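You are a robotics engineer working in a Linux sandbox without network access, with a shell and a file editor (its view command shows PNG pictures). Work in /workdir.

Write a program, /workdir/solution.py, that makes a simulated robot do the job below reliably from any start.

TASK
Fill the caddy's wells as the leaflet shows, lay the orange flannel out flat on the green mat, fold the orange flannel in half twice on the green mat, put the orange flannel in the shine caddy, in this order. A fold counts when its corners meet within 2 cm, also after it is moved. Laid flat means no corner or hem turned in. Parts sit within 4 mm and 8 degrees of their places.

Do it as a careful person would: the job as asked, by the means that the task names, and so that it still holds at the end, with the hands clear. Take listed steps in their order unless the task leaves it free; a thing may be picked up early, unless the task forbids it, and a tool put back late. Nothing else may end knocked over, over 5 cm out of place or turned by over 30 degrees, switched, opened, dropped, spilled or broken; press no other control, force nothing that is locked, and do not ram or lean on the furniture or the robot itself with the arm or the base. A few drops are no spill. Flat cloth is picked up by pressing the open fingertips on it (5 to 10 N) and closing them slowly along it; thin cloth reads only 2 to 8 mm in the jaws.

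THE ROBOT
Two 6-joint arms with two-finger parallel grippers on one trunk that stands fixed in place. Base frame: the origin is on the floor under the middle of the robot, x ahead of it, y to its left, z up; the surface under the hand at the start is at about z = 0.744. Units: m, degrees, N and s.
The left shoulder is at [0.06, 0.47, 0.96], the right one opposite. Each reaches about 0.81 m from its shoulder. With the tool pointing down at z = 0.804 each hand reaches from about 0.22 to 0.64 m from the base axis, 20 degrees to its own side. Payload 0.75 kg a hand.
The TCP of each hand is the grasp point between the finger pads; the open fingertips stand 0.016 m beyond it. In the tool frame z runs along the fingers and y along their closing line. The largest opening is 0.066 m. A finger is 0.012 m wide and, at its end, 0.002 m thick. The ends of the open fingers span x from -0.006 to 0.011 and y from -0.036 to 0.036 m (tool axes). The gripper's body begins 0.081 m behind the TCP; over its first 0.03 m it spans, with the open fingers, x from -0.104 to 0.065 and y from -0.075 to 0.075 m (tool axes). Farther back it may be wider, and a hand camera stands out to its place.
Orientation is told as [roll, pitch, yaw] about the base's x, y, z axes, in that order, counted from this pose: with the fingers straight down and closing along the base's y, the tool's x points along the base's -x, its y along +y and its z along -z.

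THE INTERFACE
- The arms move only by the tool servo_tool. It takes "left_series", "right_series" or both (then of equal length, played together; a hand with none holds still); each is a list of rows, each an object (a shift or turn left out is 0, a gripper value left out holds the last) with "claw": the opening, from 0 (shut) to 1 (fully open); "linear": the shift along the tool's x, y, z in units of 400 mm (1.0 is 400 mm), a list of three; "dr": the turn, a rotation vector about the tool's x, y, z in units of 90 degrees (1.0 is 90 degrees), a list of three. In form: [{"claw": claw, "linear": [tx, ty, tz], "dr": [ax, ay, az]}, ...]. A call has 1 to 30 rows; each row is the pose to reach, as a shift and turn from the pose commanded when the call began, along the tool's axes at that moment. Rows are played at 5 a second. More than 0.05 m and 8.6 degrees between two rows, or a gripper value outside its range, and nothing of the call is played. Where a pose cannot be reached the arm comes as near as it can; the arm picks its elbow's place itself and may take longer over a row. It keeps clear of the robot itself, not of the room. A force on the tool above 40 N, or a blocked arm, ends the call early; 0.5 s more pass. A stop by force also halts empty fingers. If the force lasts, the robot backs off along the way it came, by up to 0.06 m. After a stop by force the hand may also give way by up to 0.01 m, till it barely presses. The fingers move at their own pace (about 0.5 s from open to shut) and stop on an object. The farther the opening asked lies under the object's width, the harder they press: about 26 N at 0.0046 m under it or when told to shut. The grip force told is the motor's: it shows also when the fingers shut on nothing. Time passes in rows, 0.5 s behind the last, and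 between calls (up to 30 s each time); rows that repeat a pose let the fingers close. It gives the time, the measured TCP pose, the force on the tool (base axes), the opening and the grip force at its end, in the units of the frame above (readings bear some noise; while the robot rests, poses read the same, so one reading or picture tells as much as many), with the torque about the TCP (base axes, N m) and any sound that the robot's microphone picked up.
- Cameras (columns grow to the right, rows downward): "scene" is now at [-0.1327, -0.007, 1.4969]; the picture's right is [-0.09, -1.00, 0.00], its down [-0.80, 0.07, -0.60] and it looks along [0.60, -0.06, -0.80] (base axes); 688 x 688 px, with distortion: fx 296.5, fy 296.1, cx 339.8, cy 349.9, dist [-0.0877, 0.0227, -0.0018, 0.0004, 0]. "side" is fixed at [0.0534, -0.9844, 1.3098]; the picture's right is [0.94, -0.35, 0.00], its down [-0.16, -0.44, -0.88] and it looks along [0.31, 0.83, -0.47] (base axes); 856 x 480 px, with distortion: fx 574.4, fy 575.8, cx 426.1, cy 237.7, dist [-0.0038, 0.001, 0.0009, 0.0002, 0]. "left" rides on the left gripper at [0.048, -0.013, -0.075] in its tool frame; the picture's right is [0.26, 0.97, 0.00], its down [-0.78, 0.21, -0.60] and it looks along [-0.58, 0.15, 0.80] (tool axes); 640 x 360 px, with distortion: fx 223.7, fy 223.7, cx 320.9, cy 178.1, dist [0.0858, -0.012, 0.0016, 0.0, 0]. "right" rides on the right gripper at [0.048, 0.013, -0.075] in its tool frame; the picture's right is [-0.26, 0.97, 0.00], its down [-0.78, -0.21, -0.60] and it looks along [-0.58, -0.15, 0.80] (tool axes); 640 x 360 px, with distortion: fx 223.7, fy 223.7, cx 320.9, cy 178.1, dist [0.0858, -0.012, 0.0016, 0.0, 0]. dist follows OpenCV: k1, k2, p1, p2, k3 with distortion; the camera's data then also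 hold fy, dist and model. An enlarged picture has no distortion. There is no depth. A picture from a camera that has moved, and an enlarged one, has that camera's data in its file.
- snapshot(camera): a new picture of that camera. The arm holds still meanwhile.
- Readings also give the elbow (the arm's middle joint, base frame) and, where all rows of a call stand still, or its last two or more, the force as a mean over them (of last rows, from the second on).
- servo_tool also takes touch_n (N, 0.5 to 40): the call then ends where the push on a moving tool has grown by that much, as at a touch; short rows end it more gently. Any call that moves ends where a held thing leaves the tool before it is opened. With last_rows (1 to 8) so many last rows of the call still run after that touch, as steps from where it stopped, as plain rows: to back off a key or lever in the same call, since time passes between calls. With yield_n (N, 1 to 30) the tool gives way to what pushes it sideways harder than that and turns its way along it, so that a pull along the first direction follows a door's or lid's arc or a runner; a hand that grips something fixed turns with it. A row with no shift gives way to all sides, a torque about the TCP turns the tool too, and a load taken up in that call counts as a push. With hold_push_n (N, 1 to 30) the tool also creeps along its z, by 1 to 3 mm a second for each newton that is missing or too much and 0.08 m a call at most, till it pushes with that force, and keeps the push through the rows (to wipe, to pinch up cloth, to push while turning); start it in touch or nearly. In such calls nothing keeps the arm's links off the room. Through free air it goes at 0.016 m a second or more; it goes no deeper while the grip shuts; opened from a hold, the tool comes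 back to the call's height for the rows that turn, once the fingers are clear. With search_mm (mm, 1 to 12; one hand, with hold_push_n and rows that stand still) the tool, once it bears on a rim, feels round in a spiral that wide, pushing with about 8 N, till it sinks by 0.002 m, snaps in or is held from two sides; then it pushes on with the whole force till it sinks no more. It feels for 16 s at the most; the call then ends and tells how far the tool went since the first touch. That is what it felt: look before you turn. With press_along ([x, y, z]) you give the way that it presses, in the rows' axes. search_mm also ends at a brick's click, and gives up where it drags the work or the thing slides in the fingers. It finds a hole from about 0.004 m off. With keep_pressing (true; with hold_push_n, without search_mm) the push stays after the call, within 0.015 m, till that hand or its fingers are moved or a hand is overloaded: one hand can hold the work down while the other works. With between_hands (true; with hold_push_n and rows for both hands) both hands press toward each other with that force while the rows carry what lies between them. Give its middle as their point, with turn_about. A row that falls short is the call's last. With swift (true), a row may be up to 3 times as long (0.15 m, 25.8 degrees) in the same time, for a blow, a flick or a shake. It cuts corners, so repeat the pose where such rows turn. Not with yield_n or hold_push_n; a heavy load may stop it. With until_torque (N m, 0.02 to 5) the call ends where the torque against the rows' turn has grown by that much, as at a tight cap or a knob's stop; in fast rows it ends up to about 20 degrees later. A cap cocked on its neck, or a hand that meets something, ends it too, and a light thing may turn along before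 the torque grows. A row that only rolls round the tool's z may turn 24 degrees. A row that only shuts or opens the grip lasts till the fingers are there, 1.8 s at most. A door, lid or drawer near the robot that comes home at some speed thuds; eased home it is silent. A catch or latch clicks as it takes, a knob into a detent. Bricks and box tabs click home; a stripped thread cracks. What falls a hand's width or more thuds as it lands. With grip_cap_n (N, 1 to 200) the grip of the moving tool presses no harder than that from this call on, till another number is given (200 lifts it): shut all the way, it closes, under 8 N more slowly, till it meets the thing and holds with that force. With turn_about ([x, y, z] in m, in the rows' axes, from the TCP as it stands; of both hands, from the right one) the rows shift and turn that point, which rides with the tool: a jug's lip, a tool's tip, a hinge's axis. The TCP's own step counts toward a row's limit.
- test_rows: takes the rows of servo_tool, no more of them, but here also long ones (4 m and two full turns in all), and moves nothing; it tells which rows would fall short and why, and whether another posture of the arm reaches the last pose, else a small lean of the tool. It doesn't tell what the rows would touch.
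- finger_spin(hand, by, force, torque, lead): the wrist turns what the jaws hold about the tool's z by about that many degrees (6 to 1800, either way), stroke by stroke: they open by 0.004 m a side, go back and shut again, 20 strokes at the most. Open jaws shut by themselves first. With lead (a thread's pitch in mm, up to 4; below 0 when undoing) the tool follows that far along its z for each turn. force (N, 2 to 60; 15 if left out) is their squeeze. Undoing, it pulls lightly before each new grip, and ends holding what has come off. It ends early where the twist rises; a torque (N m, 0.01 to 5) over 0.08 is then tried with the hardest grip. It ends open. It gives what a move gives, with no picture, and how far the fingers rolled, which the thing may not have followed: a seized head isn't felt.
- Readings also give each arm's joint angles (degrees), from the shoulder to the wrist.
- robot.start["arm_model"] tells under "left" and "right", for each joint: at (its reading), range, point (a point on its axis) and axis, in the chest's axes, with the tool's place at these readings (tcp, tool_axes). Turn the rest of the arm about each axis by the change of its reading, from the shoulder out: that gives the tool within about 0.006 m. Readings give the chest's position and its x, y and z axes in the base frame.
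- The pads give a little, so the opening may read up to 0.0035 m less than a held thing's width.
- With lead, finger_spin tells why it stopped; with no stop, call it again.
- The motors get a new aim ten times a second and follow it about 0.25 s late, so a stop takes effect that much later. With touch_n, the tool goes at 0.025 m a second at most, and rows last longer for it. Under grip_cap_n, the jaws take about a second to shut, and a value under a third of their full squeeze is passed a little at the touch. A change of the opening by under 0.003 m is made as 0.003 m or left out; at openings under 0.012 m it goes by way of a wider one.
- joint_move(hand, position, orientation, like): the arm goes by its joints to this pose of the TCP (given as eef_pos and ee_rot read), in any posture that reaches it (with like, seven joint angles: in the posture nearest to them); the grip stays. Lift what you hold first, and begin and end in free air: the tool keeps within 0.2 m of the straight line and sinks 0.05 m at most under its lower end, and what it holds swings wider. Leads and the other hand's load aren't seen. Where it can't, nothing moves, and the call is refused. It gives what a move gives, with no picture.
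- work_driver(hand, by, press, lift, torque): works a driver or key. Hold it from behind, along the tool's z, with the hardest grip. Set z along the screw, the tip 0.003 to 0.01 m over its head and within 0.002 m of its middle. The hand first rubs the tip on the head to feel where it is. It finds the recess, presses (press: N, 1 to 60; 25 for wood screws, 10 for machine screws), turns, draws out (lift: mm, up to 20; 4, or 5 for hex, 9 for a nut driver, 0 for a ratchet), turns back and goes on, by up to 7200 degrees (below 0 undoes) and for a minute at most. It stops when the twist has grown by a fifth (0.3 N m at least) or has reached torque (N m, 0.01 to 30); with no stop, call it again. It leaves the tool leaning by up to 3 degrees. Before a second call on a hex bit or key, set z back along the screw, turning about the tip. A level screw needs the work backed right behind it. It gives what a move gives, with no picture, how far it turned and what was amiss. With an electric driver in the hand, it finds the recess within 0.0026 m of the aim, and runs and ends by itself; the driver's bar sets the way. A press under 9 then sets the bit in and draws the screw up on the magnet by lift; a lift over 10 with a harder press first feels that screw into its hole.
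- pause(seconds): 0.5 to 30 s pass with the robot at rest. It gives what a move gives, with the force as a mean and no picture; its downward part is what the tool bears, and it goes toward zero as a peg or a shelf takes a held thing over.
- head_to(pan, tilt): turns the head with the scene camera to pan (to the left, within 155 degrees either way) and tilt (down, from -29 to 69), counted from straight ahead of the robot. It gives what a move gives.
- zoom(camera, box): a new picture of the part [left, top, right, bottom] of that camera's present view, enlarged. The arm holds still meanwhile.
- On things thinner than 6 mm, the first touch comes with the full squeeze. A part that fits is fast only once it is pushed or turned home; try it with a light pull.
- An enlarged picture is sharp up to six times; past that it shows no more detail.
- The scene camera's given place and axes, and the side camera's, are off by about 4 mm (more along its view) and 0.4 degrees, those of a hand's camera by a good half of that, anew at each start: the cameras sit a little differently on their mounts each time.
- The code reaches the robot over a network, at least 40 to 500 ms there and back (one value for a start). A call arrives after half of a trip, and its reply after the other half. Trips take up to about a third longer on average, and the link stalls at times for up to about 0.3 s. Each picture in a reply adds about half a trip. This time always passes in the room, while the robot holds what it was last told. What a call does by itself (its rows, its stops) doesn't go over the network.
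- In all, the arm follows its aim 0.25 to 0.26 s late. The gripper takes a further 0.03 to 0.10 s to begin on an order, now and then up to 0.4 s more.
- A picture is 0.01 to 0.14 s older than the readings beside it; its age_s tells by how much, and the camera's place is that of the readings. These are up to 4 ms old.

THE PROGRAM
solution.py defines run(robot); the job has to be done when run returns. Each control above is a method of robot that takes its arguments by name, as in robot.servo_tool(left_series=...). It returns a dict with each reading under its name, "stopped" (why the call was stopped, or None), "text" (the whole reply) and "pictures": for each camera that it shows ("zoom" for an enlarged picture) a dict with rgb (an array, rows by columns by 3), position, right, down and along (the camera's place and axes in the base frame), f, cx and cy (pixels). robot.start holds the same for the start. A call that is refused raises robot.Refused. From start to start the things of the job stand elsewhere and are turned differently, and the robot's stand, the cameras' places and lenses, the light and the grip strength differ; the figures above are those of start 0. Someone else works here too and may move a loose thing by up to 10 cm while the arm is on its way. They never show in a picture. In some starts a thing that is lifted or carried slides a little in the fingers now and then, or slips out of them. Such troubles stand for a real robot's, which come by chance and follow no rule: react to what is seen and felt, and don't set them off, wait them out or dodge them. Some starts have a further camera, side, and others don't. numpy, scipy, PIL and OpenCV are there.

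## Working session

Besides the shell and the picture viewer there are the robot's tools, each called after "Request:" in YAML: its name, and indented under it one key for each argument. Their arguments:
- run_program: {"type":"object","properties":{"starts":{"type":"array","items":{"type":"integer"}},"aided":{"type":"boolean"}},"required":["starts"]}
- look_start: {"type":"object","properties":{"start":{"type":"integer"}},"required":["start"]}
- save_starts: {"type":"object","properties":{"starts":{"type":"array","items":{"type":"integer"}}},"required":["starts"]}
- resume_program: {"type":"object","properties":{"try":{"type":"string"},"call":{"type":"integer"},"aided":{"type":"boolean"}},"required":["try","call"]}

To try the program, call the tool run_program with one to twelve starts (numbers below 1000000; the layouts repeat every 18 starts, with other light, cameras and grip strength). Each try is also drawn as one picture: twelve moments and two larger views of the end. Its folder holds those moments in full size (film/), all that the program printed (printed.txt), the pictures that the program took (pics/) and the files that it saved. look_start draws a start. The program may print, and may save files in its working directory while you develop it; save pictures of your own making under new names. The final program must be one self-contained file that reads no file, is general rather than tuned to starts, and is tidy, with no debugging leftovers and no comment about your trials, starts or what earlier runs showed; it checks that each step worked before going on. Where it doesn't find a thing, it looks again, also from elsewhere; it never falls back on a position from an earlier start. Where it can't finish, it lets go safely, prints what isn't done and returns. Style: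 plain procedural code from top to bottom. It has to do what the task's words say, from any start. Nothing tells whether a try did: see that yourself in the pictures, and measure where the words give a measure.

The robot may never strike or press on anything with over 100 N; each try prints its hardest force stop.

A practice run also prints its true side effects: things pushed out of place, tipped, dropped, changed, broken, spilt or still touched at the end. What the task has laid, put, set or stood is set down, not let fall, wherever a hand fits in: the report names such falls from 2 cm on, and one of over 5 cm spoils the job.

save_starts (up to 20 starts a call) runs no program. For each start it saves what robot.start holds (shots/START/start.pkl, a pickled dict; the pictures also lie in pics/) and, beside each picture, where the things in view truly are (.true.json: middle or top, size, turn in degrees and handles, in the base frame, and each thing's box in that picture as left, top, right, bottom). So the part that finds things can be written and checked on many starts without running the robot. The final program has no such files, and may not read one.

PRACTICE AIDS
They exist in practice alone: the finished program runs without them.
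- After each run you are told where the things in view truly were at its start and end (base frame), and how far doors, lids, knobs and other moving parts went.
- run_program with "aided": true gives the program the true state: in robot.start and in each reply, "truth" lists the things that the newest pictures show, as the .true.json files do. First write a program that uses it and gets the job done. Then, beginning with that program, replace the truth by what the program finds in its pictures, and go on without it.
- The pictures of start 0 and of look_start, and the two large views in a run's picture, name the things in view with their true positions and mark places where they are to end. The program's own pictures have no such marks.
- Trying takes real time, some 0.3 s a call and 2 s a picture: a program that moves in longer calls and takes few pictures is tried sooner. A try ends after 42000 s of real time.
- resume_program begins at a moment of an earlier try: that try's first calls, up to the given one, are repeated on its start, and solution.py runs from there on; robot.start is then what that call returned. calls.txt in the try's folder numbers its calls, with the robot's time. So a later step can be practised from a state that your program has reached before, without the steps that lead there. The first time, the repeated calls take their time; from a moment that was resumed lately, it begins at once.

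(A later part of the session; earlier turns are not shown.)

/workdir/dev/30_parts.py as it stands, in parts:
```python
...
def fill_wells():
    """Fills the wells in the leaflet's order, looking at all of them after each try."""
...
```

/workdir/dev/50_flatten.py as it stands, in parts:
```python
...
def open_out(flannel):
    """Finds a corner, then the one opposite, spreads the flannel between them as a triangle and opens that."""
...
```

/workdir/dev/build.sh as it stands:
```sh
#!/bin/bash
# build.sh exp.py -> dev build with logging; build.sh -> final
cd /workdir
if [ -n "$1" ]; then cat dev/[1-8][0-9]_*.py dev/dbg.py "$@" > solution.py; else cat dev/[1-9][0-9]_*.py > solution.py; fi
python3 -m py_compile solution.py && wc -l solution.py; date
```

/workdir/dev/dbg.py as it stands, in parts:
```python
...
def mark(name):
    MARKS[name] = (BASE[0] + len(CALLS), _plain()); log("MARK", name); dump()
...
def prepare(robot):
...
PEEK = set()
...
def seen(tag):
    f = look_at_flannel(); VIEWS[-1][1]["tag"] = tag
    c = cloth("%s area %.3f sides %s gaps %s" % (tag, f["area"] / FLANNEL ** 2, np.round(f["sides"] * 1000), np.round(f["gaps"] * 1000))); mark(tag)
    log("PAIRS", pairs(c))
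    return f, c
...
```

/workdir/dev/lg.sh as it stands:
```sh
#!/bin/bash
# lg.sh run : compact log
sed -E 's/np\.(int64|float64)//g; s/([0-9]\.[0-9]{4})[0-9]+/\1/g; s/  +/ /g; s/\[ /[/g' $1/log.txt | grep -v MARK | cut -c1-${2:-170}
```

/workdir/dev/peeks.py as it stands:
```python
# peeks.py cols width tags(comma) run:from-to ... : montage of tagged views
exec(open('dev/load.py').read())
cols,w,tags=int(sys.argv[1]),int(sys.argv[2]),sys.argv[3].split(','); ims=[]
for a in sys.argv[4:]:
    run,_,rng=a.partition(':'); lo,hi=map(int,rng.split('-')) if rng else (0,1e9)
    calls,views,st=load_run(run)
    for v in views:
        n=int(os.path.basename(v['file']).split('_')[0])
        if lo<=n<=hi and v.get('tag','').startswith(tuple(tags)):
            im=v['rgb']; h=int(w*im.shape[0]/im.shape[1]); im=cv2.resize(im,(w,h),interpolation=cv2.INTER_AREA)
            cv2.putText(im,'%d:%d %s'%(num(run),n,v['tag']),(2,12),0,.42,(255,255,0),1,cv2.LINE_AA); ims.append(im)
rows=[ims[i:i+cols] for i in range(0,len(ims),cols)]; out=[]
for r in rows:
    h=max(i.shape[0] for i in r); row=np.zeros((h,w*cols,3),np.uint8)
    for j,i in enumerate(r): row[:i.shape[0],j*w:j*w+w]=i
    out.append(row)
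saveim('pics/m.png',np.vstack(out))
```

```bash
cd /workdir; for r in $(ls -d runs/032*); do echo == $r; dev/lg.sh $r 150 | grep -E "STAND|TIPPED|TROUBLE|Error|STOPPED|seated|tried|HELD" | cut -c1-120| head -30; dev/lg.sh $r 150 | grep WELLS | tail -1; done
```

```text
== runs/032_start1
41 t60 HELD 0.000 0.80 0.80 0.0541
47 t66 tried 0.0055 right [0.3842 -0.374 0.7786] miss [-1.4 0.3 -1. ] [-0.2 0.3 0.6] F [1.1, 2.0, 5.5] w 0.0541 23.2
48 t67 seated 0.0066 right [0.3846 -0.3739 0.7774] miss [-1. 0.4 -0.6] [-0.1 0.2 0.6] F [1.4, 1.5, 4.9] w 0.0541 22.8
88 t125 HELD -0.001 0.34 0.34 0.0264
94 t131 tried 0.0039 right [0.3848 -0.4403 0.7898] miss [0.1 0.1 0.6] [0. -0.1 0.3] F [1.8, 0.0, 2.5] w 0.0264 22.9
95 t149 seated 0.0157 right [0.3844 -0.4397 0.778 ] miss [0. 0. 0.] [0. 0. 0.] F [-5.7, 2.7, 8.6] w 0.0264 22.9
137 t209 HELD 0.001 0.76 0.76 0.0426
143 t215 tried 0.0064 right [0.3844 -0.502 0.7881] miss [0.1 -0.3 -1.9] [-0. 0.1 -0.5] F [2.8, 0.4, 2.2] w 0.0426 22.5
144 t216 seated 0.0133 right [0.3843 -0.5019 0.7812] miss [0.1 -0.3 -1.3] [-0.1 0.1 -0.5] F [1.5, -0.1, 4.7] w 0.0426 22
185 t274 HELD 0.005 0.60 0.42 0.0307
191 t280 tried 0.0068 right [0.3845 -0.5573 0.794 ] miss [-1.2 0.8 -2.4] [0.1 0.1 -0.2] F [2.8, 0.5, 1.8] w 0.0307 22.0
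192 t282 seated 0.0112 right [0.3847 -0.5574 0.7896] miss [-0.9 0.8 0.8] [0.1 0.1 -0.2] F [-0.3, 0.7, 13.0] w 0.0307 22.
198 t289 WELLS [0, 1, 2, 3] [('0.88', array([1., 1.])), ('0.74', array([-1., -0.])), ('0.86', array([-3., 1.])), ('0.79', array([-2., -0.]))]
== runs/032_start16
44 t66 HELD 0.002 0.79 0.79 0.0535
48 t72 tried 0.0041 right [0.3824 -0.2257 0.7774] miss [-2.1 -1.7 0.4] [-0. 0.4 -0.1] F [-4.6, -2.2, 7.3] w 0.0535 32.7
49 t72 seated 0.0042 right [0.3825 -0.2257 0.7773] miss [-2. -1.7 1.8] [-0. 0.4 -0.2] F [-3.4, -2.3, 8.5] w 0.0535 32.9
92 t139 HELD 0.010 0.34 0.28 0.0264
98 t146 tried -0.0004 right [0.3857 -0.2869 0.7934] miss [3.3 1.1 4.9] [0.1 -0.5 0.4] F [0.8, 0.7, 16.8] w 0.0264 32.6
99 t161 STOPPED servo_tool stopped in row 3 (right hand): it sank and bears again, or is held from two sides; the comman
99 t161 seated 0.0115 right [0.3879 -0.2808 0.7815] miss [0. 0. 0.] [0. 0. 0.] F [-1.2, -0.6, 2.5] w 0.0264 32.3
155 t241 HELD -0.003 0.59 0.59 0.0422
161 t248 tried 0.0002 right [0.3903 -0.3389 0.7983] miss [2.3 0.1 4.3] [0.2 -0.8 -0.2] F [0.1, -1.9, 16.9] w 0.0422 33.2
162 t258 STOPPED servo_tool stopped in row 3 (right hand): it sank and bears again, or is held from two sides; the comma
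162 t258 seated 0.0136 right [0.3831 -0.3346 0.785 ] miss [0. 0. 0.] [0. 0. 0.] F [-1.2, -1.9, 0.5] w 0.0422 32.5
206 t321 HELD 0.003 0.44 0.44 0.0304
212 t328 tried -0.0028 right [0.3839 -0.3942 0.7972] miss [3.3 0.7 7.3] [0.2 -0.7 -0. ] F [-3.6, -1.0, 24.4] w 0.0304 32
213 t331 STOPPED servo_tool stopped in row 3 (right hand): it sank and bears again, or is held from two sides; the comma
213 t331 seated 0.0108 right [0.3788 -0.3938 0.7836] miss [0. 0. 0.] [0. 0. 0.] F [-1.0, 1.2, 1.0] w 0.0304 32.1
219 t340 WELLS [0, 1, 2, 3] [('0.86', array([-3., -1.])), ('0.77', array([-0., -1.])), ('0.87', array([-2., 2.])), ('0.77', array([-2., 1.]))]
== runs/032_start22
42 t59 HELD 0.000 0.46 0.46 0.0542
48 t66 tried 0.0058 right [0.3849 -0.375 0.7835] miss [-1. -0.6 -1.3] [-0.1 0. -0.6] F [0.2, 2.1, 2.9] w 0.0542 20.1
49 t66 seated 0.0076 right [0.3845 -0.3749 0.7817] miss [-1.4 -0.5 -1.6] [-0. -0.1 -0.6] F [1.6, 0.8, 3.1] w 0.0542 20.3
92 t126 HELD 0.001 0.25 0.25 0.0266
98 t133 tried 0.0063 right [0.3795 -0.4422 0.785 ] miss [0. -0.5 -1.8] [-0. -0.1 0.1] F [1.5, 0.2, 3.9] w 0.0266 19.9
99 t134 seated 0.0137 right [0.3797 -0.4424 0.7776] miss [0.3 -0.7 -1.7] [0. 0. -0.] F [0.8, 0.6, 4.0] w 0.0266 20.1
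120 t158 STOPPED servo_tool stopped in row 6 (left hand): the held thing left the tool; the commanded pose is now the me
163 t221 HELD 0.003 0.80 0.80 0.0426
169 t227 tried 0.0073 right [0.3767 -0.4994 0.7855] miss [-1. -0.1 -2.8] [-0.1 0.1 -0. ] F [2.8, 0.7, 3.1] w 0.0426 20.1
170 t228 seated 0.0108 right [0.3768 -0.4994 0.782 ] miss [-0.9 -0.1 1.2] [-0.1 -0. -0.1] F [-1.0, 0.3, 15.4] w 0.0426 1
215 t291 HELD 0.001 0.47 0.47 0.0312
221 t297 tried 0.0019 right [0.3756 -0.5546 0.7899] miss [-0.4 0.1 2.6] [0.4 -0.2 0.3] F [-2.1, -0.5, 13.0] w 0.0312 19.
222 t307 STOPPED servo_tool stopped in row 3 (right hand): it sank and bears again, or is held from two sides; the comma
222 t307 seated 0.0142 right [0.3754 -0.5564 0.7776] miss [0. 0. 0.] [0. 0. 0.] F [-0.6, 0.8, 2.0] w 0.0312 18.9
228 t314 WELLS [0, 1, 2, 3] [('0.87', array([-2., -0.])), ('0.72', array([-2., 0.])), ('0.84', array([-3., 0.])), ('0.79', array([-2., 0.]))]
== runs/032_start9
20 t31 STOPPED servo_tool stopped in row 21 (left hand): the held thing left the tool; the commanded pose is now the mea
64 t94 HELD 0.000 0.80 0.80 0.0538
70 t100 tried 0.0070 right [0.3303 -0.1736 0.7776] miss [-0.6 0.4 -2.5] [-0.2 0.1 0.2] F [1.8, 0.9, 2.4] w 0.0538 24.2
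71 t102 seated 0.0073 right [0.3303 -0.1737 0.7773] miss [-0.6 0.3 -1.3] [-0.2 0.1 0.2] F [-0.5, -0.4, 6.2] w 0.0538 24.
115 t168 HELD 0.006 0.50 0.41 0.0264
121 t175 tried 0.0065 right [0.3291 -0.237 0.786 ] miss [-0.7 -1.4 -2. ] [-0.3 0.2 -0.1] F [2.6, 2.7, 2.4] w 0.0264 23.5
122 t176 seated 0.0091 right [0.3291 -0.237 0.7834] miss [-0.7 -1.3 2.9] [-0.2 0.2 -0.2] F [-0.7, -2.1, 17.7] w 0.0264 2
164 t241 HELD 0.001 0.79 0.79 0.0429
170 t249 tried 0.0067 right [0.3275 -0.2953 0.7864] miss [-1.5 0.4 -2.2] [-0.1 0.4 0.3] F [1.3, 0.8, 2.2] w 0.0429 23.8
171 t250 seated 0.0137 right [0.3276 -0.2952 0.7795] miss [-1.5 0.5 -1.7] [-0.1 0.4 0.2] F [0.6, 1.1, 4.5] w 0.0429 24.2
213 t314 HELD 0.005 0.44 0.31 0.0306
217 t318 tried 0.0054 right [0.329 -0.3525 0.7948] miss [0. -0.8 -0.9] [0.1 0. -0.1] F [0.9, 1.7, 2.8] w 0.0306 22.7
218 t320 seated 0.0127 right [0.3291 -0.3521 0.7875] miss [0.1 -0.5 -0.6] [0.1 0. -0.1] F [0.9, 2.3, 2.6] w 0.0306 23.2
224 t328 WELLS [0, 1, 2, 3] [('0.84', array([-4., 1.])), ('0.79', array([-1., -1.])), ('0.86', array([-3., 1.])), ('0.69', array([-1., 0.]))]
```

```bash
cd /workdir
cat > dev/e20.py <<'E'

@guarded
def run(robot):
    prepare(robot)
    fill_wells()
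    mark("filled")
    f, c = seen("look")
    PEEK.update(["hang"])
    open_out(f)
    f, c = seen("look square")
E
dev/build.sh dev/_cache.py dev/e20.py; cat dev/seq.py dev/both.sh dev/resume.py
```

```text
1883 solution.py
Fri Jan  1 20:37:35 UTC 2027
# seq.py size runs... : one row per run with the top views of each look
exec(open('dev/tips.py').read().split("if __name__")[0])
size=int(sys.argv[1]); rows=[]
for run in sys.argv[2:]:
    calls,views,st=load_run(run); state.update(st); ims=[]
    off=np.r_[st['mat'][:2]-truth_of(num(run))['green mat']['top'][:2],0]
    for v in views:
        if not v.get('tag','').startswith(('look','fold')): continue
        t=v['truth']['orange flannel']; m=np.array(t['centre']); f=map_flannel(v,m-.25,m+.25)
        if f is None: ims.append(np.zeros((size,size,3),np.uint8)); continue
        describe(f); f['true']=np.array(t['own_corners'])+off; f['view']=v; f['open']=t['lies_open']; ims.append(draw(f,size))
    rows.append(ims)
n=max(len(r) for r in rows)
saveim('pics/m.png',np.vstack([np.hstack(r+[np.zeros((size,size,3),np.uint8)]*(n-len(r))) for r in rows]))
#!/bin/bash
# both.sh run : looks on top, hand snaps below
cd /workdir; r=${1:-$(ls -d runs/* | tail -1)}
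python3 dev/peeks.py ${2:-7} $((1680/${2:-7})) look $r; cp pics/m.png pics/m1.png; python3 dev/peeks.py 7 240 "s " $r; python3 -c "
from PIL import Image; import numpy as np
a,b=[np.array(Image.open('pics/'+n)) for n in ('m1.png','m.png')]; w=min(a.shape[1],b.shape[1]); Image.fromarray(np.vstack([a[:,:w],b[:,:w]])).save('pics/m.png')"; cut -c1-220 $r/log.txt | grep -v MARK | sed -E 's/ top 0.*//'
import sys, pickle, base64, zlib
m = pickle.load(open(sys.argv[1] + '/marks.pkl', 'rb'))[sys.argv[2]]
open('/workdir/dev/_state.py', 'w').write('\nSAVED = %r\n' % base64.b64encode(zlib.compress(pickle.dumps(m))))
print('call', m[0], 'clock', m[1]['readings']['clock'])
```

Request:
run_program:
  starts: [12,1,9]
  aided: true

```text
start 12: the program ran to its end; ended at 519 s after 290 calls; force stops 0; side effects: none; picture: runs/033_start12/film.png
truly, at the start (base frame, m): wax tin middle [0.24, 0.217, 0.753], turned 143.0 degrees; dauber middle [0.265, 0.424, 0.779], turned 169.0 degrees; cream jar middle [0.317, 0.267, 0.764], turned -90.0 degrees; edge dye bottle middle [0.333, 0.174, 0.777], turned -100.0 degrees; orange flannel middle [0.496, 0.279, 0.756], its own corners [[0.525, 0.268, 0.741], [0.498, 0.177, 0.741], [0.547, 0.194, 0.744], [0.43, 0.31, 0.741]], 29% lying open; green mat top [0.395, -0.085, 0.744], turned -90.0 degrees; caddy top [0.425, -0.41, 0.746], turned -90.0 degrees; steel shank middle [0.33, 0.523, 0.76], turned 0.0 degrees; heel dowel middle [0.423, 0.525, 0.769], turned 0.0 degrees; heel dowel middle [0.468, 0.525, 0.769], turned 0.0 degrees; cork filler middle [0.397, 0.586, 0.76], turned 0.0 degrees; rubber top piece middle [0.294, 0.585, 0.762], turned 0.0 degrees
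truly, at the end (base frame, m): wax tin middle [0.28, -0.327, 0.759], turned 19.0 degrees; dauber middle [0.28, -0.39, 0.785], turned 131.0 degrees; cream jar middle [0.279, -0.447, 0.77], turned 111.0 degrees; edge dye bottle middle [0.279, -0.505, 0.783], turned 118.0 degrees; orange flannel middle [0.336, -0.055, 0.747], its own corners [[0.177, 0.037, 0.738], [0.43, 0.102, 0.754], [0.498, -0.163, 0.749], [0.234, -0.191, 0.746]], 91% lying open; green mat top [0.395, -0.085, 0.744], turned -90.0 degrees; caddy top [0.424, -0.41, 0.746], turned -90.0 degrees; rubber top piece middle [0.294, 0.585, 0.762], turned 0.0 degrees; dark heel lift middle [0.294, 0.673, 0.761], turned 0.0 degrees; cork filler middle [0.397, 0.586, 0.76], turned 0.0 degrees; dark heel lift middle [0.394, 0.673, 0.761], turned 0.0 degrees; steel shank middle [0.33, 0.523, 0.76], turned 0.0 degrees; parts board middle [0.395, 0.665, 0.756], turned -90.0 degrees; heel dowel middle [0.423, 0.525, 0.769], turned 0.0 degrees; leather sole middle [0.395, 0.773, 0.768], turned 0.0 degrees; heel dowel middle [0.468, 0.525, 0.769], turned 0.0 degrees

start 1: the program ran to its end; ended at 460 s after 291 calls; force stops 0; side effects: none; picture: runs/033_start1/film.png
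truly, at the start (base frame, m): wax tin middle [0.344, 0.299, 0.753], turned -88.0 degrees; dauber middle [0.312, 0.089, 0.779], turned -42.0 degrees; cream jar middle [0.4, 0.086, 0.764], turned -93.0 degrees; edge dye bottle middle [0.374, 0.156, 0.777], turned -101.0 degrees; orange flannel middle [0.636, 0.19, 0.753], its own corners [[0.668, 0.173, 0.741], [0.637, 0.086, 0.741], [0.622, 0.079, 0.749], [0.544, 0.26, 0.741]], 37% lying open; green mat top [0.495, -0.135, 0.744], turned -90.0 degrees; caddy top [0.525, -0.46, 0.746], turned -90.0 degrees; shine caddy middle [0.485, -0.46, 0.756], turned -90.0 degrees; leaflet middle [0.767, -0.334, 0.873], turned -96.0 degrees
truly, at the end (base frame, m): wax tin middle [0.382, -0.378, 0.759], turned -153.0 degrees; dauber middle [0.383, -0.442, 0.785], turned -170.0 degrees; cream jar middle [0.381, -0.497, 0.77], turned 122.0 degrees; edge dye bottle middle [0.381, -0.556, 0.783], turned 124.0 degrees; orange flannel middle [0.42, -0.085, 0.749], its own corners [[0.407, 0.006, 0.756], [0.324, -0.232, 0.763], [0.565, -0.184, 0.746], [0.509, 0.03, 0.76]], 70% lying open; green mat top [0.495, -0.135, 0.744], turned -90.0 degrees; caddy top [0.525, -0.46, 0.746], turned -90.0 degrees; dark heel lift middle [0.394, 0.623, 0.761], turned 0.0 degrees; rubber top piece middle [0.394, 0.535, 0.762], turned 0.0 degrees; steel shank middle [0.43, 0.473, 0.76], turned 0.0 degrees; dark heel lift middle [0.494, 0.623, 0.761], turned 0.0 degrees; leather sole middle [0.495, 0.723, 0.768], turned 0.0 degrees; cork filler middle [0.497, 0.536, 0.76], turned 0.0 degrees; parts board middle [0.495, 0.615, 0.756], turned -90.0 degrees; shine caddy middle [0.485, -0.46, 0.756], turned -90.0 degrees; heel dowel middle [0.523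, 0.475, 0.769], turned 0.0 degrees

start 9: the program ran to its end; ended at 512 s after 311 calls; force stops 0; side effects: none; picture: runs/033_start9/film.png
truly, at the start (base frame, m): wax tin middle [0.348, 0.399, 0.753], turned 103.0 degrees; dauber middle [0.3, 0.301, 0.779], turned 110.0 degrees; cream jar middle [0.374, 0.479, 0.764], turned -29.0 degrees; edge dye bottle middle [0.424, 0.316, 0.777], turned 65.0 degrees; orange flannel middle [0.589, 0.411, 0.756], its own corners [[0.614, 0.402, 0.741], [0.597, 0.319, 0.741], [0.643, 0.329, 0.742], [0.491, 0.436, 0.741]], 34% lying open; green mat top [0.445, 0.065, 0.744], turned -90.0 degrees; caddy top [0.475, -0.26, 0.746], turned -90.0 degrees; shine caddy middle [0.435, -0.26, 0.756], turned -90.0 degrees; steel shank middle [0.38, 0.673, 0.76], turned 0.0 degrees; heel dowel middle [0.473, 0.675, 0.769], turned 0.0 degrees; heel dowel middle [0.518, 0.675, 0.769], turned 0.0 degrees; rubber top piece middle [0.344, 0.735, 0.762], turned 0.0 degrees
truly, at the end (base frame, m): wax tin middle [0.329, -0.178, 0.759], turned 3.0 degrees; dauber middle [0.329, -0.241, 0.785], turned 94.0 degrees; cream jar middle [0.329, -0.298, 0.77], turned -95.0 degrees; edge dye bottle middle [0.329, -0.355, 0.783], turned 45.0 degrees; orange flannel middle [0.348, -0.006, 0.749], its own corners [[0.241, 0.156, 0.761], [0.267, -0.092, 0.746], [0.496, -0.118, 0.745], [0.272, -0.087, 0.75]], 47% lying open; green mat top [0.445, 0.065, 0.744], turned -90.0 degrees; caddy top [0.473, -0.261, 0.746], turned -90.0 degrees; steel shank middle [0.38, 0.673, 0.76], turned 0.0 degrees; rubber top piece middle [0.344, 0.735, 0.762], turned 0.0 degrees; heel dowel middle [0.473, 0.675, 0.769], turned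 0.0 degrees; cork filler middle [0.447, 0.736, 0.76], turned 0.0 degrees; dark heel lift middle [0.344, 0.823, 0.761], turned 0.0 degrees; toe half middle [0.478, -0.698, 0.761], turned 0.0 degrees; heel dowel middle [0.518, 0.675, 0.769], turned 0.0 degrees; toe half middle [0.477, -0.782, 0.761], turned 0.0 degrees; dark heel lift middle [0.444, 0.823, 0.761], turned 0.0 degrees
```

```bash
cd /workdir; for r in $(ls -d runs/033*); do echo == $r; sed -n '/MARK filled/,$p' $r/log.txt > /tmp/l/log.txt 2>/dev/null || (mkdir -p /tmp/l; sed -n '/MARK filled/,$p' $r/log.txt > /tmp/l/log.txt); dev/lg.sh /tmp/l 190 | grep -v -E "PAIRS| push | shut " | head -40; done
```

```text
== runs/033_start1
208 t281 CLOTH look area 0.430 sides [184. 257. 181. 130.] gaps [41. 34. 8. 23.] 0.37 [[0.668, 0.173, 0.741], [0.637, 0.086, 0.741], [0.622, 0.079, 0.749], [0.544, 0.26, 0.741]] top 0.785 si
218 t298 up left [0.6269 0.1207 0.7624] miss [-3.7 3.6 -7.5] lean 38 Fz -5.8 w 0.0043 23.1
221 t304 CLOTH hang 0.12 [[0.399, 0.499, 0.862], [0.421, 0.476, 1.1], [0.414, 0.482, 1.085], [0.401, 0.466, 0.902]] top 1.135 sides [0.0519 0.2401 0.0176 0.1842]
223 t313 laid left [0.4185 0.042 0.759 ] miss [3.1 2. 3. ] lean 0 Fz 3.9 w 0.004 23.9
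230 t329 CLOTH look drag area 0.476 sides [355. 188. 128. 191.] gaps [40. 16. 1. 61.] 0.46 [[0.439, 0.263, 0.742], [0.435, 0.017, 0.745], [0.408, 0.027, 0.745], [0.388, 0.169, 0.741]] top 0.
240 t345 up left [0.4736 0.2481 0.7729] miss [2.1 1.5 2.9] lean 0 Fz -4.9 w 0.002 22.5
243 t352 CLOTH hang 0.12 [[0.428, -0.238, 1.117], [0.367, -0.194, 0.875], [0.431, -0.148, 0.811], [0.4, -0.166, 0.946]] top 1.141 sides [0.1876 0.2534 0.1015 0.1397]
245 t361 laid left [0.4134 0.2778 0.7512] miss [-1.9 -0.1 -0.8] lean 0 Fz 2.6 w 0.0023 22.8
247 t361 CLOTH look kite area 0.354 sides [160. 161. 202. 162.] gaps [13. 34. 5. 31.] 0.34 [[0.421, 0.217, 0.761], [0.352, 0.113, 0.756], [0.457, 0.067, 0.745], [0.404, 0.143, 0.742]] top 0.
257 t383 up right [0.4546 0.1011 0.7684] miss [1.8 -1.9 -1.6] lean 42 Fz -6.7 w 0.0036 3.2
261 t389 CLOTH hang 0.19 [[0.252, 0.067, 0.972], [0.233, -0.06, 0.869], [0.262, -0.154, 0.877], [0.239, -0.007, 0.916]] top 0.981 sides [0.0937 0.1646 0.0987 0.1538]
262 t394 laid left [0.5045 0.1295 0.7611] miss [-11.8 -25. 5.1] lean 10 Fz 2.3 w 0.0023 23.5
262 t394 laid right [0.5044 -0.1313 0.7602] miss [-11.8 23.3 4.2] lean 10 Fz 2.1 w 0.002 23.0
269 t405 CLOTH look triangle area 0.355 sides [237. 140. 192. 130.] gaps [25. 7. 46. 11.] 0.32 [[0.527, 0.092, 0.772], [0.428, -0.029, 0.755], [0.495, -0.088, 0.745], [0.469, 0.026, 0.756]] 
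278 t430 up right [0.4652 -0.0052 0.7775] miss [3.8 0.8 3.5] lean 12 Fz -4.0 w 0.002 23.5
282 t436 CLOTH hang 0.18 [[0.724, -0.008, 1.045], [0.64, -0.23, 0.998], [0.711, -0.219, 0.831], [0.736, -0.05, 0.874]] top 1.059 sides [0.1765 0.242 0.1818 0.1762]
283 t443 laid left [0.352 -0.0001 0.76 ] miss [-3.5 -6.2 4. ] lean 10 Fz -3.3 w 0.0023 22.8
283 t443 laid right [0.3548 -0.2061 0.7593] miss [-1.5 6.2 3.3] lean 10 Fz -4.1 w 0.002 23.0
291 t460 CLOTH look square area 0.717 sides [265. 183. 231. 251.] gaps [21. 10. 9. 3.] 0.7 [[0.407, 0.006, 0.756], [0.324, -0.232, 0.763], [0.565, -0.184, 0.746], [0.509, 0.03, 0.76]] top 0.
== runs/033_start12
207 t330 CLOTH look area 0.352 sides [160. 180. 199. 127.] gaps [22. 29. 5. 23.] 0.29 [[0.525, 0.268, 0.741], [0.498, 0.177, 0.741], [0.547, 0.194, 0.744], [0.43, 0.31, 0.741]] top 0.785 sid
217 t356 up left [0.5003 0.2156 0.7741] miss [2.7 0.9 4.1] lean 0 Fz -3.1 w 0.0026 9.6
220 t362 CLOTH hang 0.15 [[0.334, 0.538, 0.792], [0.391, 0.444, 0.904], [0.363, 0.469, 1.091], [0.39, 0.444, 0.902]] top 1.127 sides [0.1552 0.1569 0.1907 0.1925]
222 t371 laid left [0.3413 0.0408 0.7567] miss [1.3 0.8 0.7] lean 0 Fz 2.9 w 0.0026 9.3
229 t383 CLOTH look drag area 0.425 sides [443. 218. 209. 112.] gaps [110. 8. 11. 14.] 0.42 [[0.353, 0.342, 0.745], [0.359, 0.187, 0.743], [0.374, 0.008, 0.745], [0.374, 0.192, 0.741]] top 0
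239 t406 up left [0.3381 0.3154 0.7751] miss [4.4 -1.3 5.2] lean 0 Fz -1.2 w 0.0031 7.5
242 t413 CLOTH hang 0.12 [[0.351, -0.165, 1.107], [0.41, -0.226, 1.0], [0.258, -0.224, 0.839], [0.41, -0.207, 0.904]] top 1.132 sides [0.2155 0.1366 0.2214 0.1662]
244 t422 laid left [0.3376 0.2781 0.7503] miss [-2.4 0.2 -1.7] lean 0 Fz 4.0 w 0.0027 5.9
246 t422 CLOTH look kite area 0.405 sides [105. 177. 378. 191.] gaps [3. 24. 49. 1.] 0.42 [[0.375, 0.295, 0.748], [0.415, 0.113, 0.741], [0.233, -0.019, 0.745], [0.399, 0.088, 0.747]] top 0.
256 t447 up right [0.2494 0.0157 0.7762] miss [2.1 0.9 2.2] lean 8 Fz -3.6 w 0.0024 33.1
260 t452 CLOTH hang 0.15 [[0.256, 0.187, 0.905], [0.241, 0.02, 0.851], [0.22, -0.184, 0.968], [0.226, -0.019, 0.772]] top 0.973 sides [0.247 0.1762 0.2361 0.2563]
261 t458 laid left [0.4686 0.1502 0.7573] miss [-2.3 -4.7 1.3] lean 10 Fz 1.2 w 0.0027 5.8
261 t458 laid right [0.4701 -0.1518 0.757 ] miss [-0.8 3. 1. ] lean 10 Fz 1.9 w 0.0024 32.8
268 t469 CLOTH look triangle area 0.605 sides [1002. 491. 440. 225.] gaps [650. 170. 3. 2.] 0.55 [[0.423, 0.198, 0.741], [0.453, 0.017, 0.745], [0.47, -0.182, 0.746], [0.3, -0.039, 0.745]] t
277 t492 up right [0.3344 -0.0239 0.7768] miss [2.4 2.6 2.8] lean 10 Fz -5.2 w 0.0017 33.2
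281 t499 CLOTH hang 0.16 [[0.573, 0.045, 0.941], [0.63, 0.08, 0.899], [0.601, -0.123, 0.773], [0.558, -0.19, 1.033]] top 1.035 sides [0.2528 0.079 0.2407 0.2719]
282 t505 laid left [0.2602 0.06 0.7548] miss [-0.1 1.8 -1.2] lean 10 Fz 2.4 w 0.0027 6.1
282 t505 laid right [0.2603 -0.1634 0.7537] miss [-1. -2.6 -2.3] lean 10 Fz 3.9 w 0.0015 32.8
290 t518 CLOTH look square area 0.900 sides [275. 218. 260. 279.] gaps [1. 3. 17. 1.] 0.91 [[0.177, 0.037, 0.738], [0.43, 0.102, 0.754], [0.498, -0.163, 0.749], [0.234, -0.191, 0.746]] top 0
== runs/033_start9
228 t336 CLOTH look area 0.405 sides [164. 230. 173. 154.] gaps [30. 31. 15. 24.] 0.34 [[0.614, 0.402, 0.741], [0.597, 0.319, 0.741], [0.643, 0.329, 0.742], [0.491, 0.436, 0.741]] top 0.791 
237 t359 up left [0.5878 0.3546 0.7709] miss [0.9 1.6 0.9] lean 0 Fz -4.1 w 0.0036 23.8
240 t364 CLOTH hang 0.11 [[0.384, 0.502, 0.879], [0.361, 0.458, 1.11], [0.395, 0.459, 1.102], [0.381, 0.49, 0.92]] top 1.133 sides [0.0428 0.2363 0.0349 0.1852]
242 t373 laid left [0.3621 0.0413 0.7573] miss [1. 1.2 1.3] lean 0 Fz 2.2 w 0.0036 24.1
249 t385 CLOTH look drag area 0.428 sides [180. 186. 272. 149.] gaps [17. 13. 51. 5.] 0.42 [[0.465, 0.241, 0.745], [0.362, 0.008, 0.745], [0.412, 0.011, 0.745], [0.393, 0.169, 0.746]] top 0.
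259 t405 up left [0.4373 0.2119 0.778 ] miss [-0.5 -3.5 4. ] lean 0 Fz -4.0 w 0.0027 8.0
262 t413 CLOTH hang 0.11 [[0.367, -0.182, 1.136], [0.298, -0.164, 0.886], [0.35, -0.104, 0.771], [0.336, -0.17, 0.888]] top 1.139 sides [0.2502 0.26 0.1397 0.1351]
264 t422 laid left [0.36 0.292 0.7491] miss [-1.1 -1.5 -2.9] lean 0 Fz 5.1 w 0.0027 7.8
266 t422 CLOTH look kite area 0.330 sides [328. 203. 147. 126.] gaps [88. 2. 15. 16.] 0.32 [[0.363, 0.255, 0.751], [0.303, 0.098, 0.751], [0.371, 0.03, 0.76], [0.332, 0.105, 0.758]] top 0.77
276 t440 up right [0.3671 0.0651 0.7793] miss [4.1 2.9 5.3] lean 18 Fz -4.5 w 0.0036 24.0
280 t446 CLOTH hang 0.16 [[0.22, 0.189, 0.97], [0.204, 0.029, 0.892], [0.212, -0.087, 0.98], [0.206, 0.049, 0.891]] top 0.984 sides [0.1614 0.1787 0.1458 0.1626]
281 t451 laid left [0.4678 0.22 0.7578] miss [-3.1 -10.2 1.8] lean 10 Fz 1.8 w 0.0029 8.5
281 t451 laid right [0.4626 -0.0696 0.7582] miss [-8.4 9.7 2.2] lean 10 Fz 2.7 w 0.0036 24.0
288 t462 CLOTH look triangle area 0.337 sides [555. 179. 27. 384.] gaps [55. 1. 5. 170.] 0.31 [[0.481, 0.192, 0.763], [0.386, 0.038, 0.754], [0.459, -0.094, 0.757], [0.375, 0.061, 0.745]] to
298 t481 up right [0.4046 0.0616 0.7709] miss [-0.5 -1.8 -3.1] lean 26 Fz -5.4 w 0.0026 17.0
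302 t488 CLOTH hang 0.15 [[0.643, 0.114, 1.04], [0.601, -0.089, 1.016], [0.636, -0.111, 0.789], [0.59, -0.077, 1.015]] top 1.043 sides [0.1998 0.2087 0.2307 0.2331]
303 t494 laid left [0.2997 0.1354 0.7592] miss [-2.1 -9. 3.2] lean 10 Fz 4.0 w 0.0029 8.3
303 t494 laid right [0.2981 -0.0616 0.7631] miss [-4. 11.9 7.1] lean 10 Fz -4.4 w 0.0026 16.7
311 t511 CLOTH look square area 0.493 sides [227. 413. 214. 81.] gaps [23. 29. 3. 3.] 0.47 [[0.241, 0.156, 0.761], [0.267, -0.092, 0.746], [0.496, -0.118, 0.745], [0.272, -0.087, 0.75]] top bash: /tmp/l/log.txt: No such file or directory
```

```bash
cd /workdir && cat dev/tips.py | head -40; python3 dev/seq.py 200 runs/033_start1 runs/033_start12 runs/033_start9; python3 -c "
from PIL import Image; print(Image.open('/workdir/pics/m.png').size)"; cat dev/peeks.py
```

```text
# tips.py runs... : draws the tips found in the zooms of runs
exec(open('dev/load.py').read())
def flannels(run):
    calls,views,st=load_run(run); state.update(st); out=[]
    wide=[v for v in views if not v.get('hand') and 'dist' in v]
    if wide: state['bench']=bench_seen(wide[0])
    for v in views:
        if v.get('hand') or 'dist' in v or 'orange flannel' not in v.get('truth',{}): continue
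        t=v['truth']['orange flannel']
        if t['top_z']>0.82: continue
        c=np.array(t['own_corners'])+np.r_[st['mat'][:2]-truth_of(num(run))['green mat']['top'][:2],0]
        if np.abs(project(v,np.array(t['centre']))-344).max()>200: continue
        m=np.array(t['centre']); f=map_flannel(v,m-.23,m+.23)
        if f is None: continue
        describe(f); f['true']=c; f['view']=v; f['open']=t['lies_open']; out.append(f)
    return out
def draw(f,size=400):
    lo,hi=f['outline'].min(0),f['outline'].max(0); m=(lo+hi)/2; r=max((hi-lo).max()/2+.02,.17)
    g=level_grid(m-r,m+r,2*r/size,CLOTH_Z)[:size,:size][::-1,::-1]
    im=np.ascontiguousarray(sample(f['view']['rgb'],project(f['view'],g)))
    P=lambda p:(int((m[1]+r-p[1])/(2*r)*size),int((m[0]+r-p[0])/(2*r)*size))
    for c in f['true']: cv2.circle(im,P(c),7,(0,255,255),1)
    for t in f['tips']:
        cv2.line(im,P(t['point']),P(t['point']+.02*t['inward']),(0,0,255),1)
        cv2.putText(im,'%d'%(100*t['corner']),P(t['point']-.012*t['inward']+[0,.008,0]),0,.42,(255,255,255),1,cv2.LINE_AA)
    cv2.putText(im,'%d:%s %.2f a%.2f'%(num(f['view']['file'].split('/')[1]),f['view']['file'].split('/')[-1][:3],f['open'],f['area']/FLANNEL**2),(2,12),0,.42,(255,255,0),1,cv2.LINE_AA)
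    return im
def grid_of(ims,cols):
    ims=ims+[ims[0]*0]*(-len(ims)%cols); return np.vstack([np.hstack(ims[i:i+cols]) for i in range(0,len(ims),cols)])
if __name__=='__main__' and len(sys.argv)>1:
    fs=[f for run in sys.argv[1:] for f in flannels(run)]
    saveim('pics/m.png',grid_of([draw(f,320) for f in fs],5))
(1800, 600)
# peeks.py cols width tags(comma) run:from-to ... : montage of tagged views
exec(open('dev/load.py').read())
cols,w,tags=int(sys.argv[1]),int(sys.argv[2]),sys.argv[3].split(','); ims=[]
for a in sys.argv[4:]:
    run,_,rng=a.partition(':'); lo,hi=map(int,rng.split('-')) if rng else (0,1e9)
    calls,views,st=load_run(run)
    for v in views:
        n=int(os.path.basename(v['file']).split('_')[0])
        if lo<=n<=hi and v.get('tag','').startswith(tuple(tags)):
            im=v['rgb']; h=int(w*im.shape[0]/im.shape[1]); im=cv2.resize(im,(w,h),interpolation=cv2.INTER_AREA)
            cv2.putText(im,'%d:%d %s'%(num(run),n,v['tag']),(2,12),0,.42,(255,255,0),1,cv2.LINE_AA); ims.append(im)
rows=[ims[i:i+cols] for i in range(0,len(ims),cols)]; out=[]
for r in rows:
    h=max(i.shape[0] for i in r); row=np.zeros((h,w*cols,3),np.uint8)
    for j,i in enumerate(r): row[:i.shape[0],j*w:j*w+w]=i
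    out.append(row)
saveim('pics/m.png',np.vstack(out))
```

```bash
cd /workdir && sed -i "s/if not v.get('tag','').startswith(('look','fold')): continue/if not v.get('tag','').startswith(('look','fold')) or 'hang' in v['tag']: continue/" dev/seq.py && python3 dev/seq.py 330 runs/033_start1 runs/033_start12 runs/033_start9
```

```text
(no output)
```

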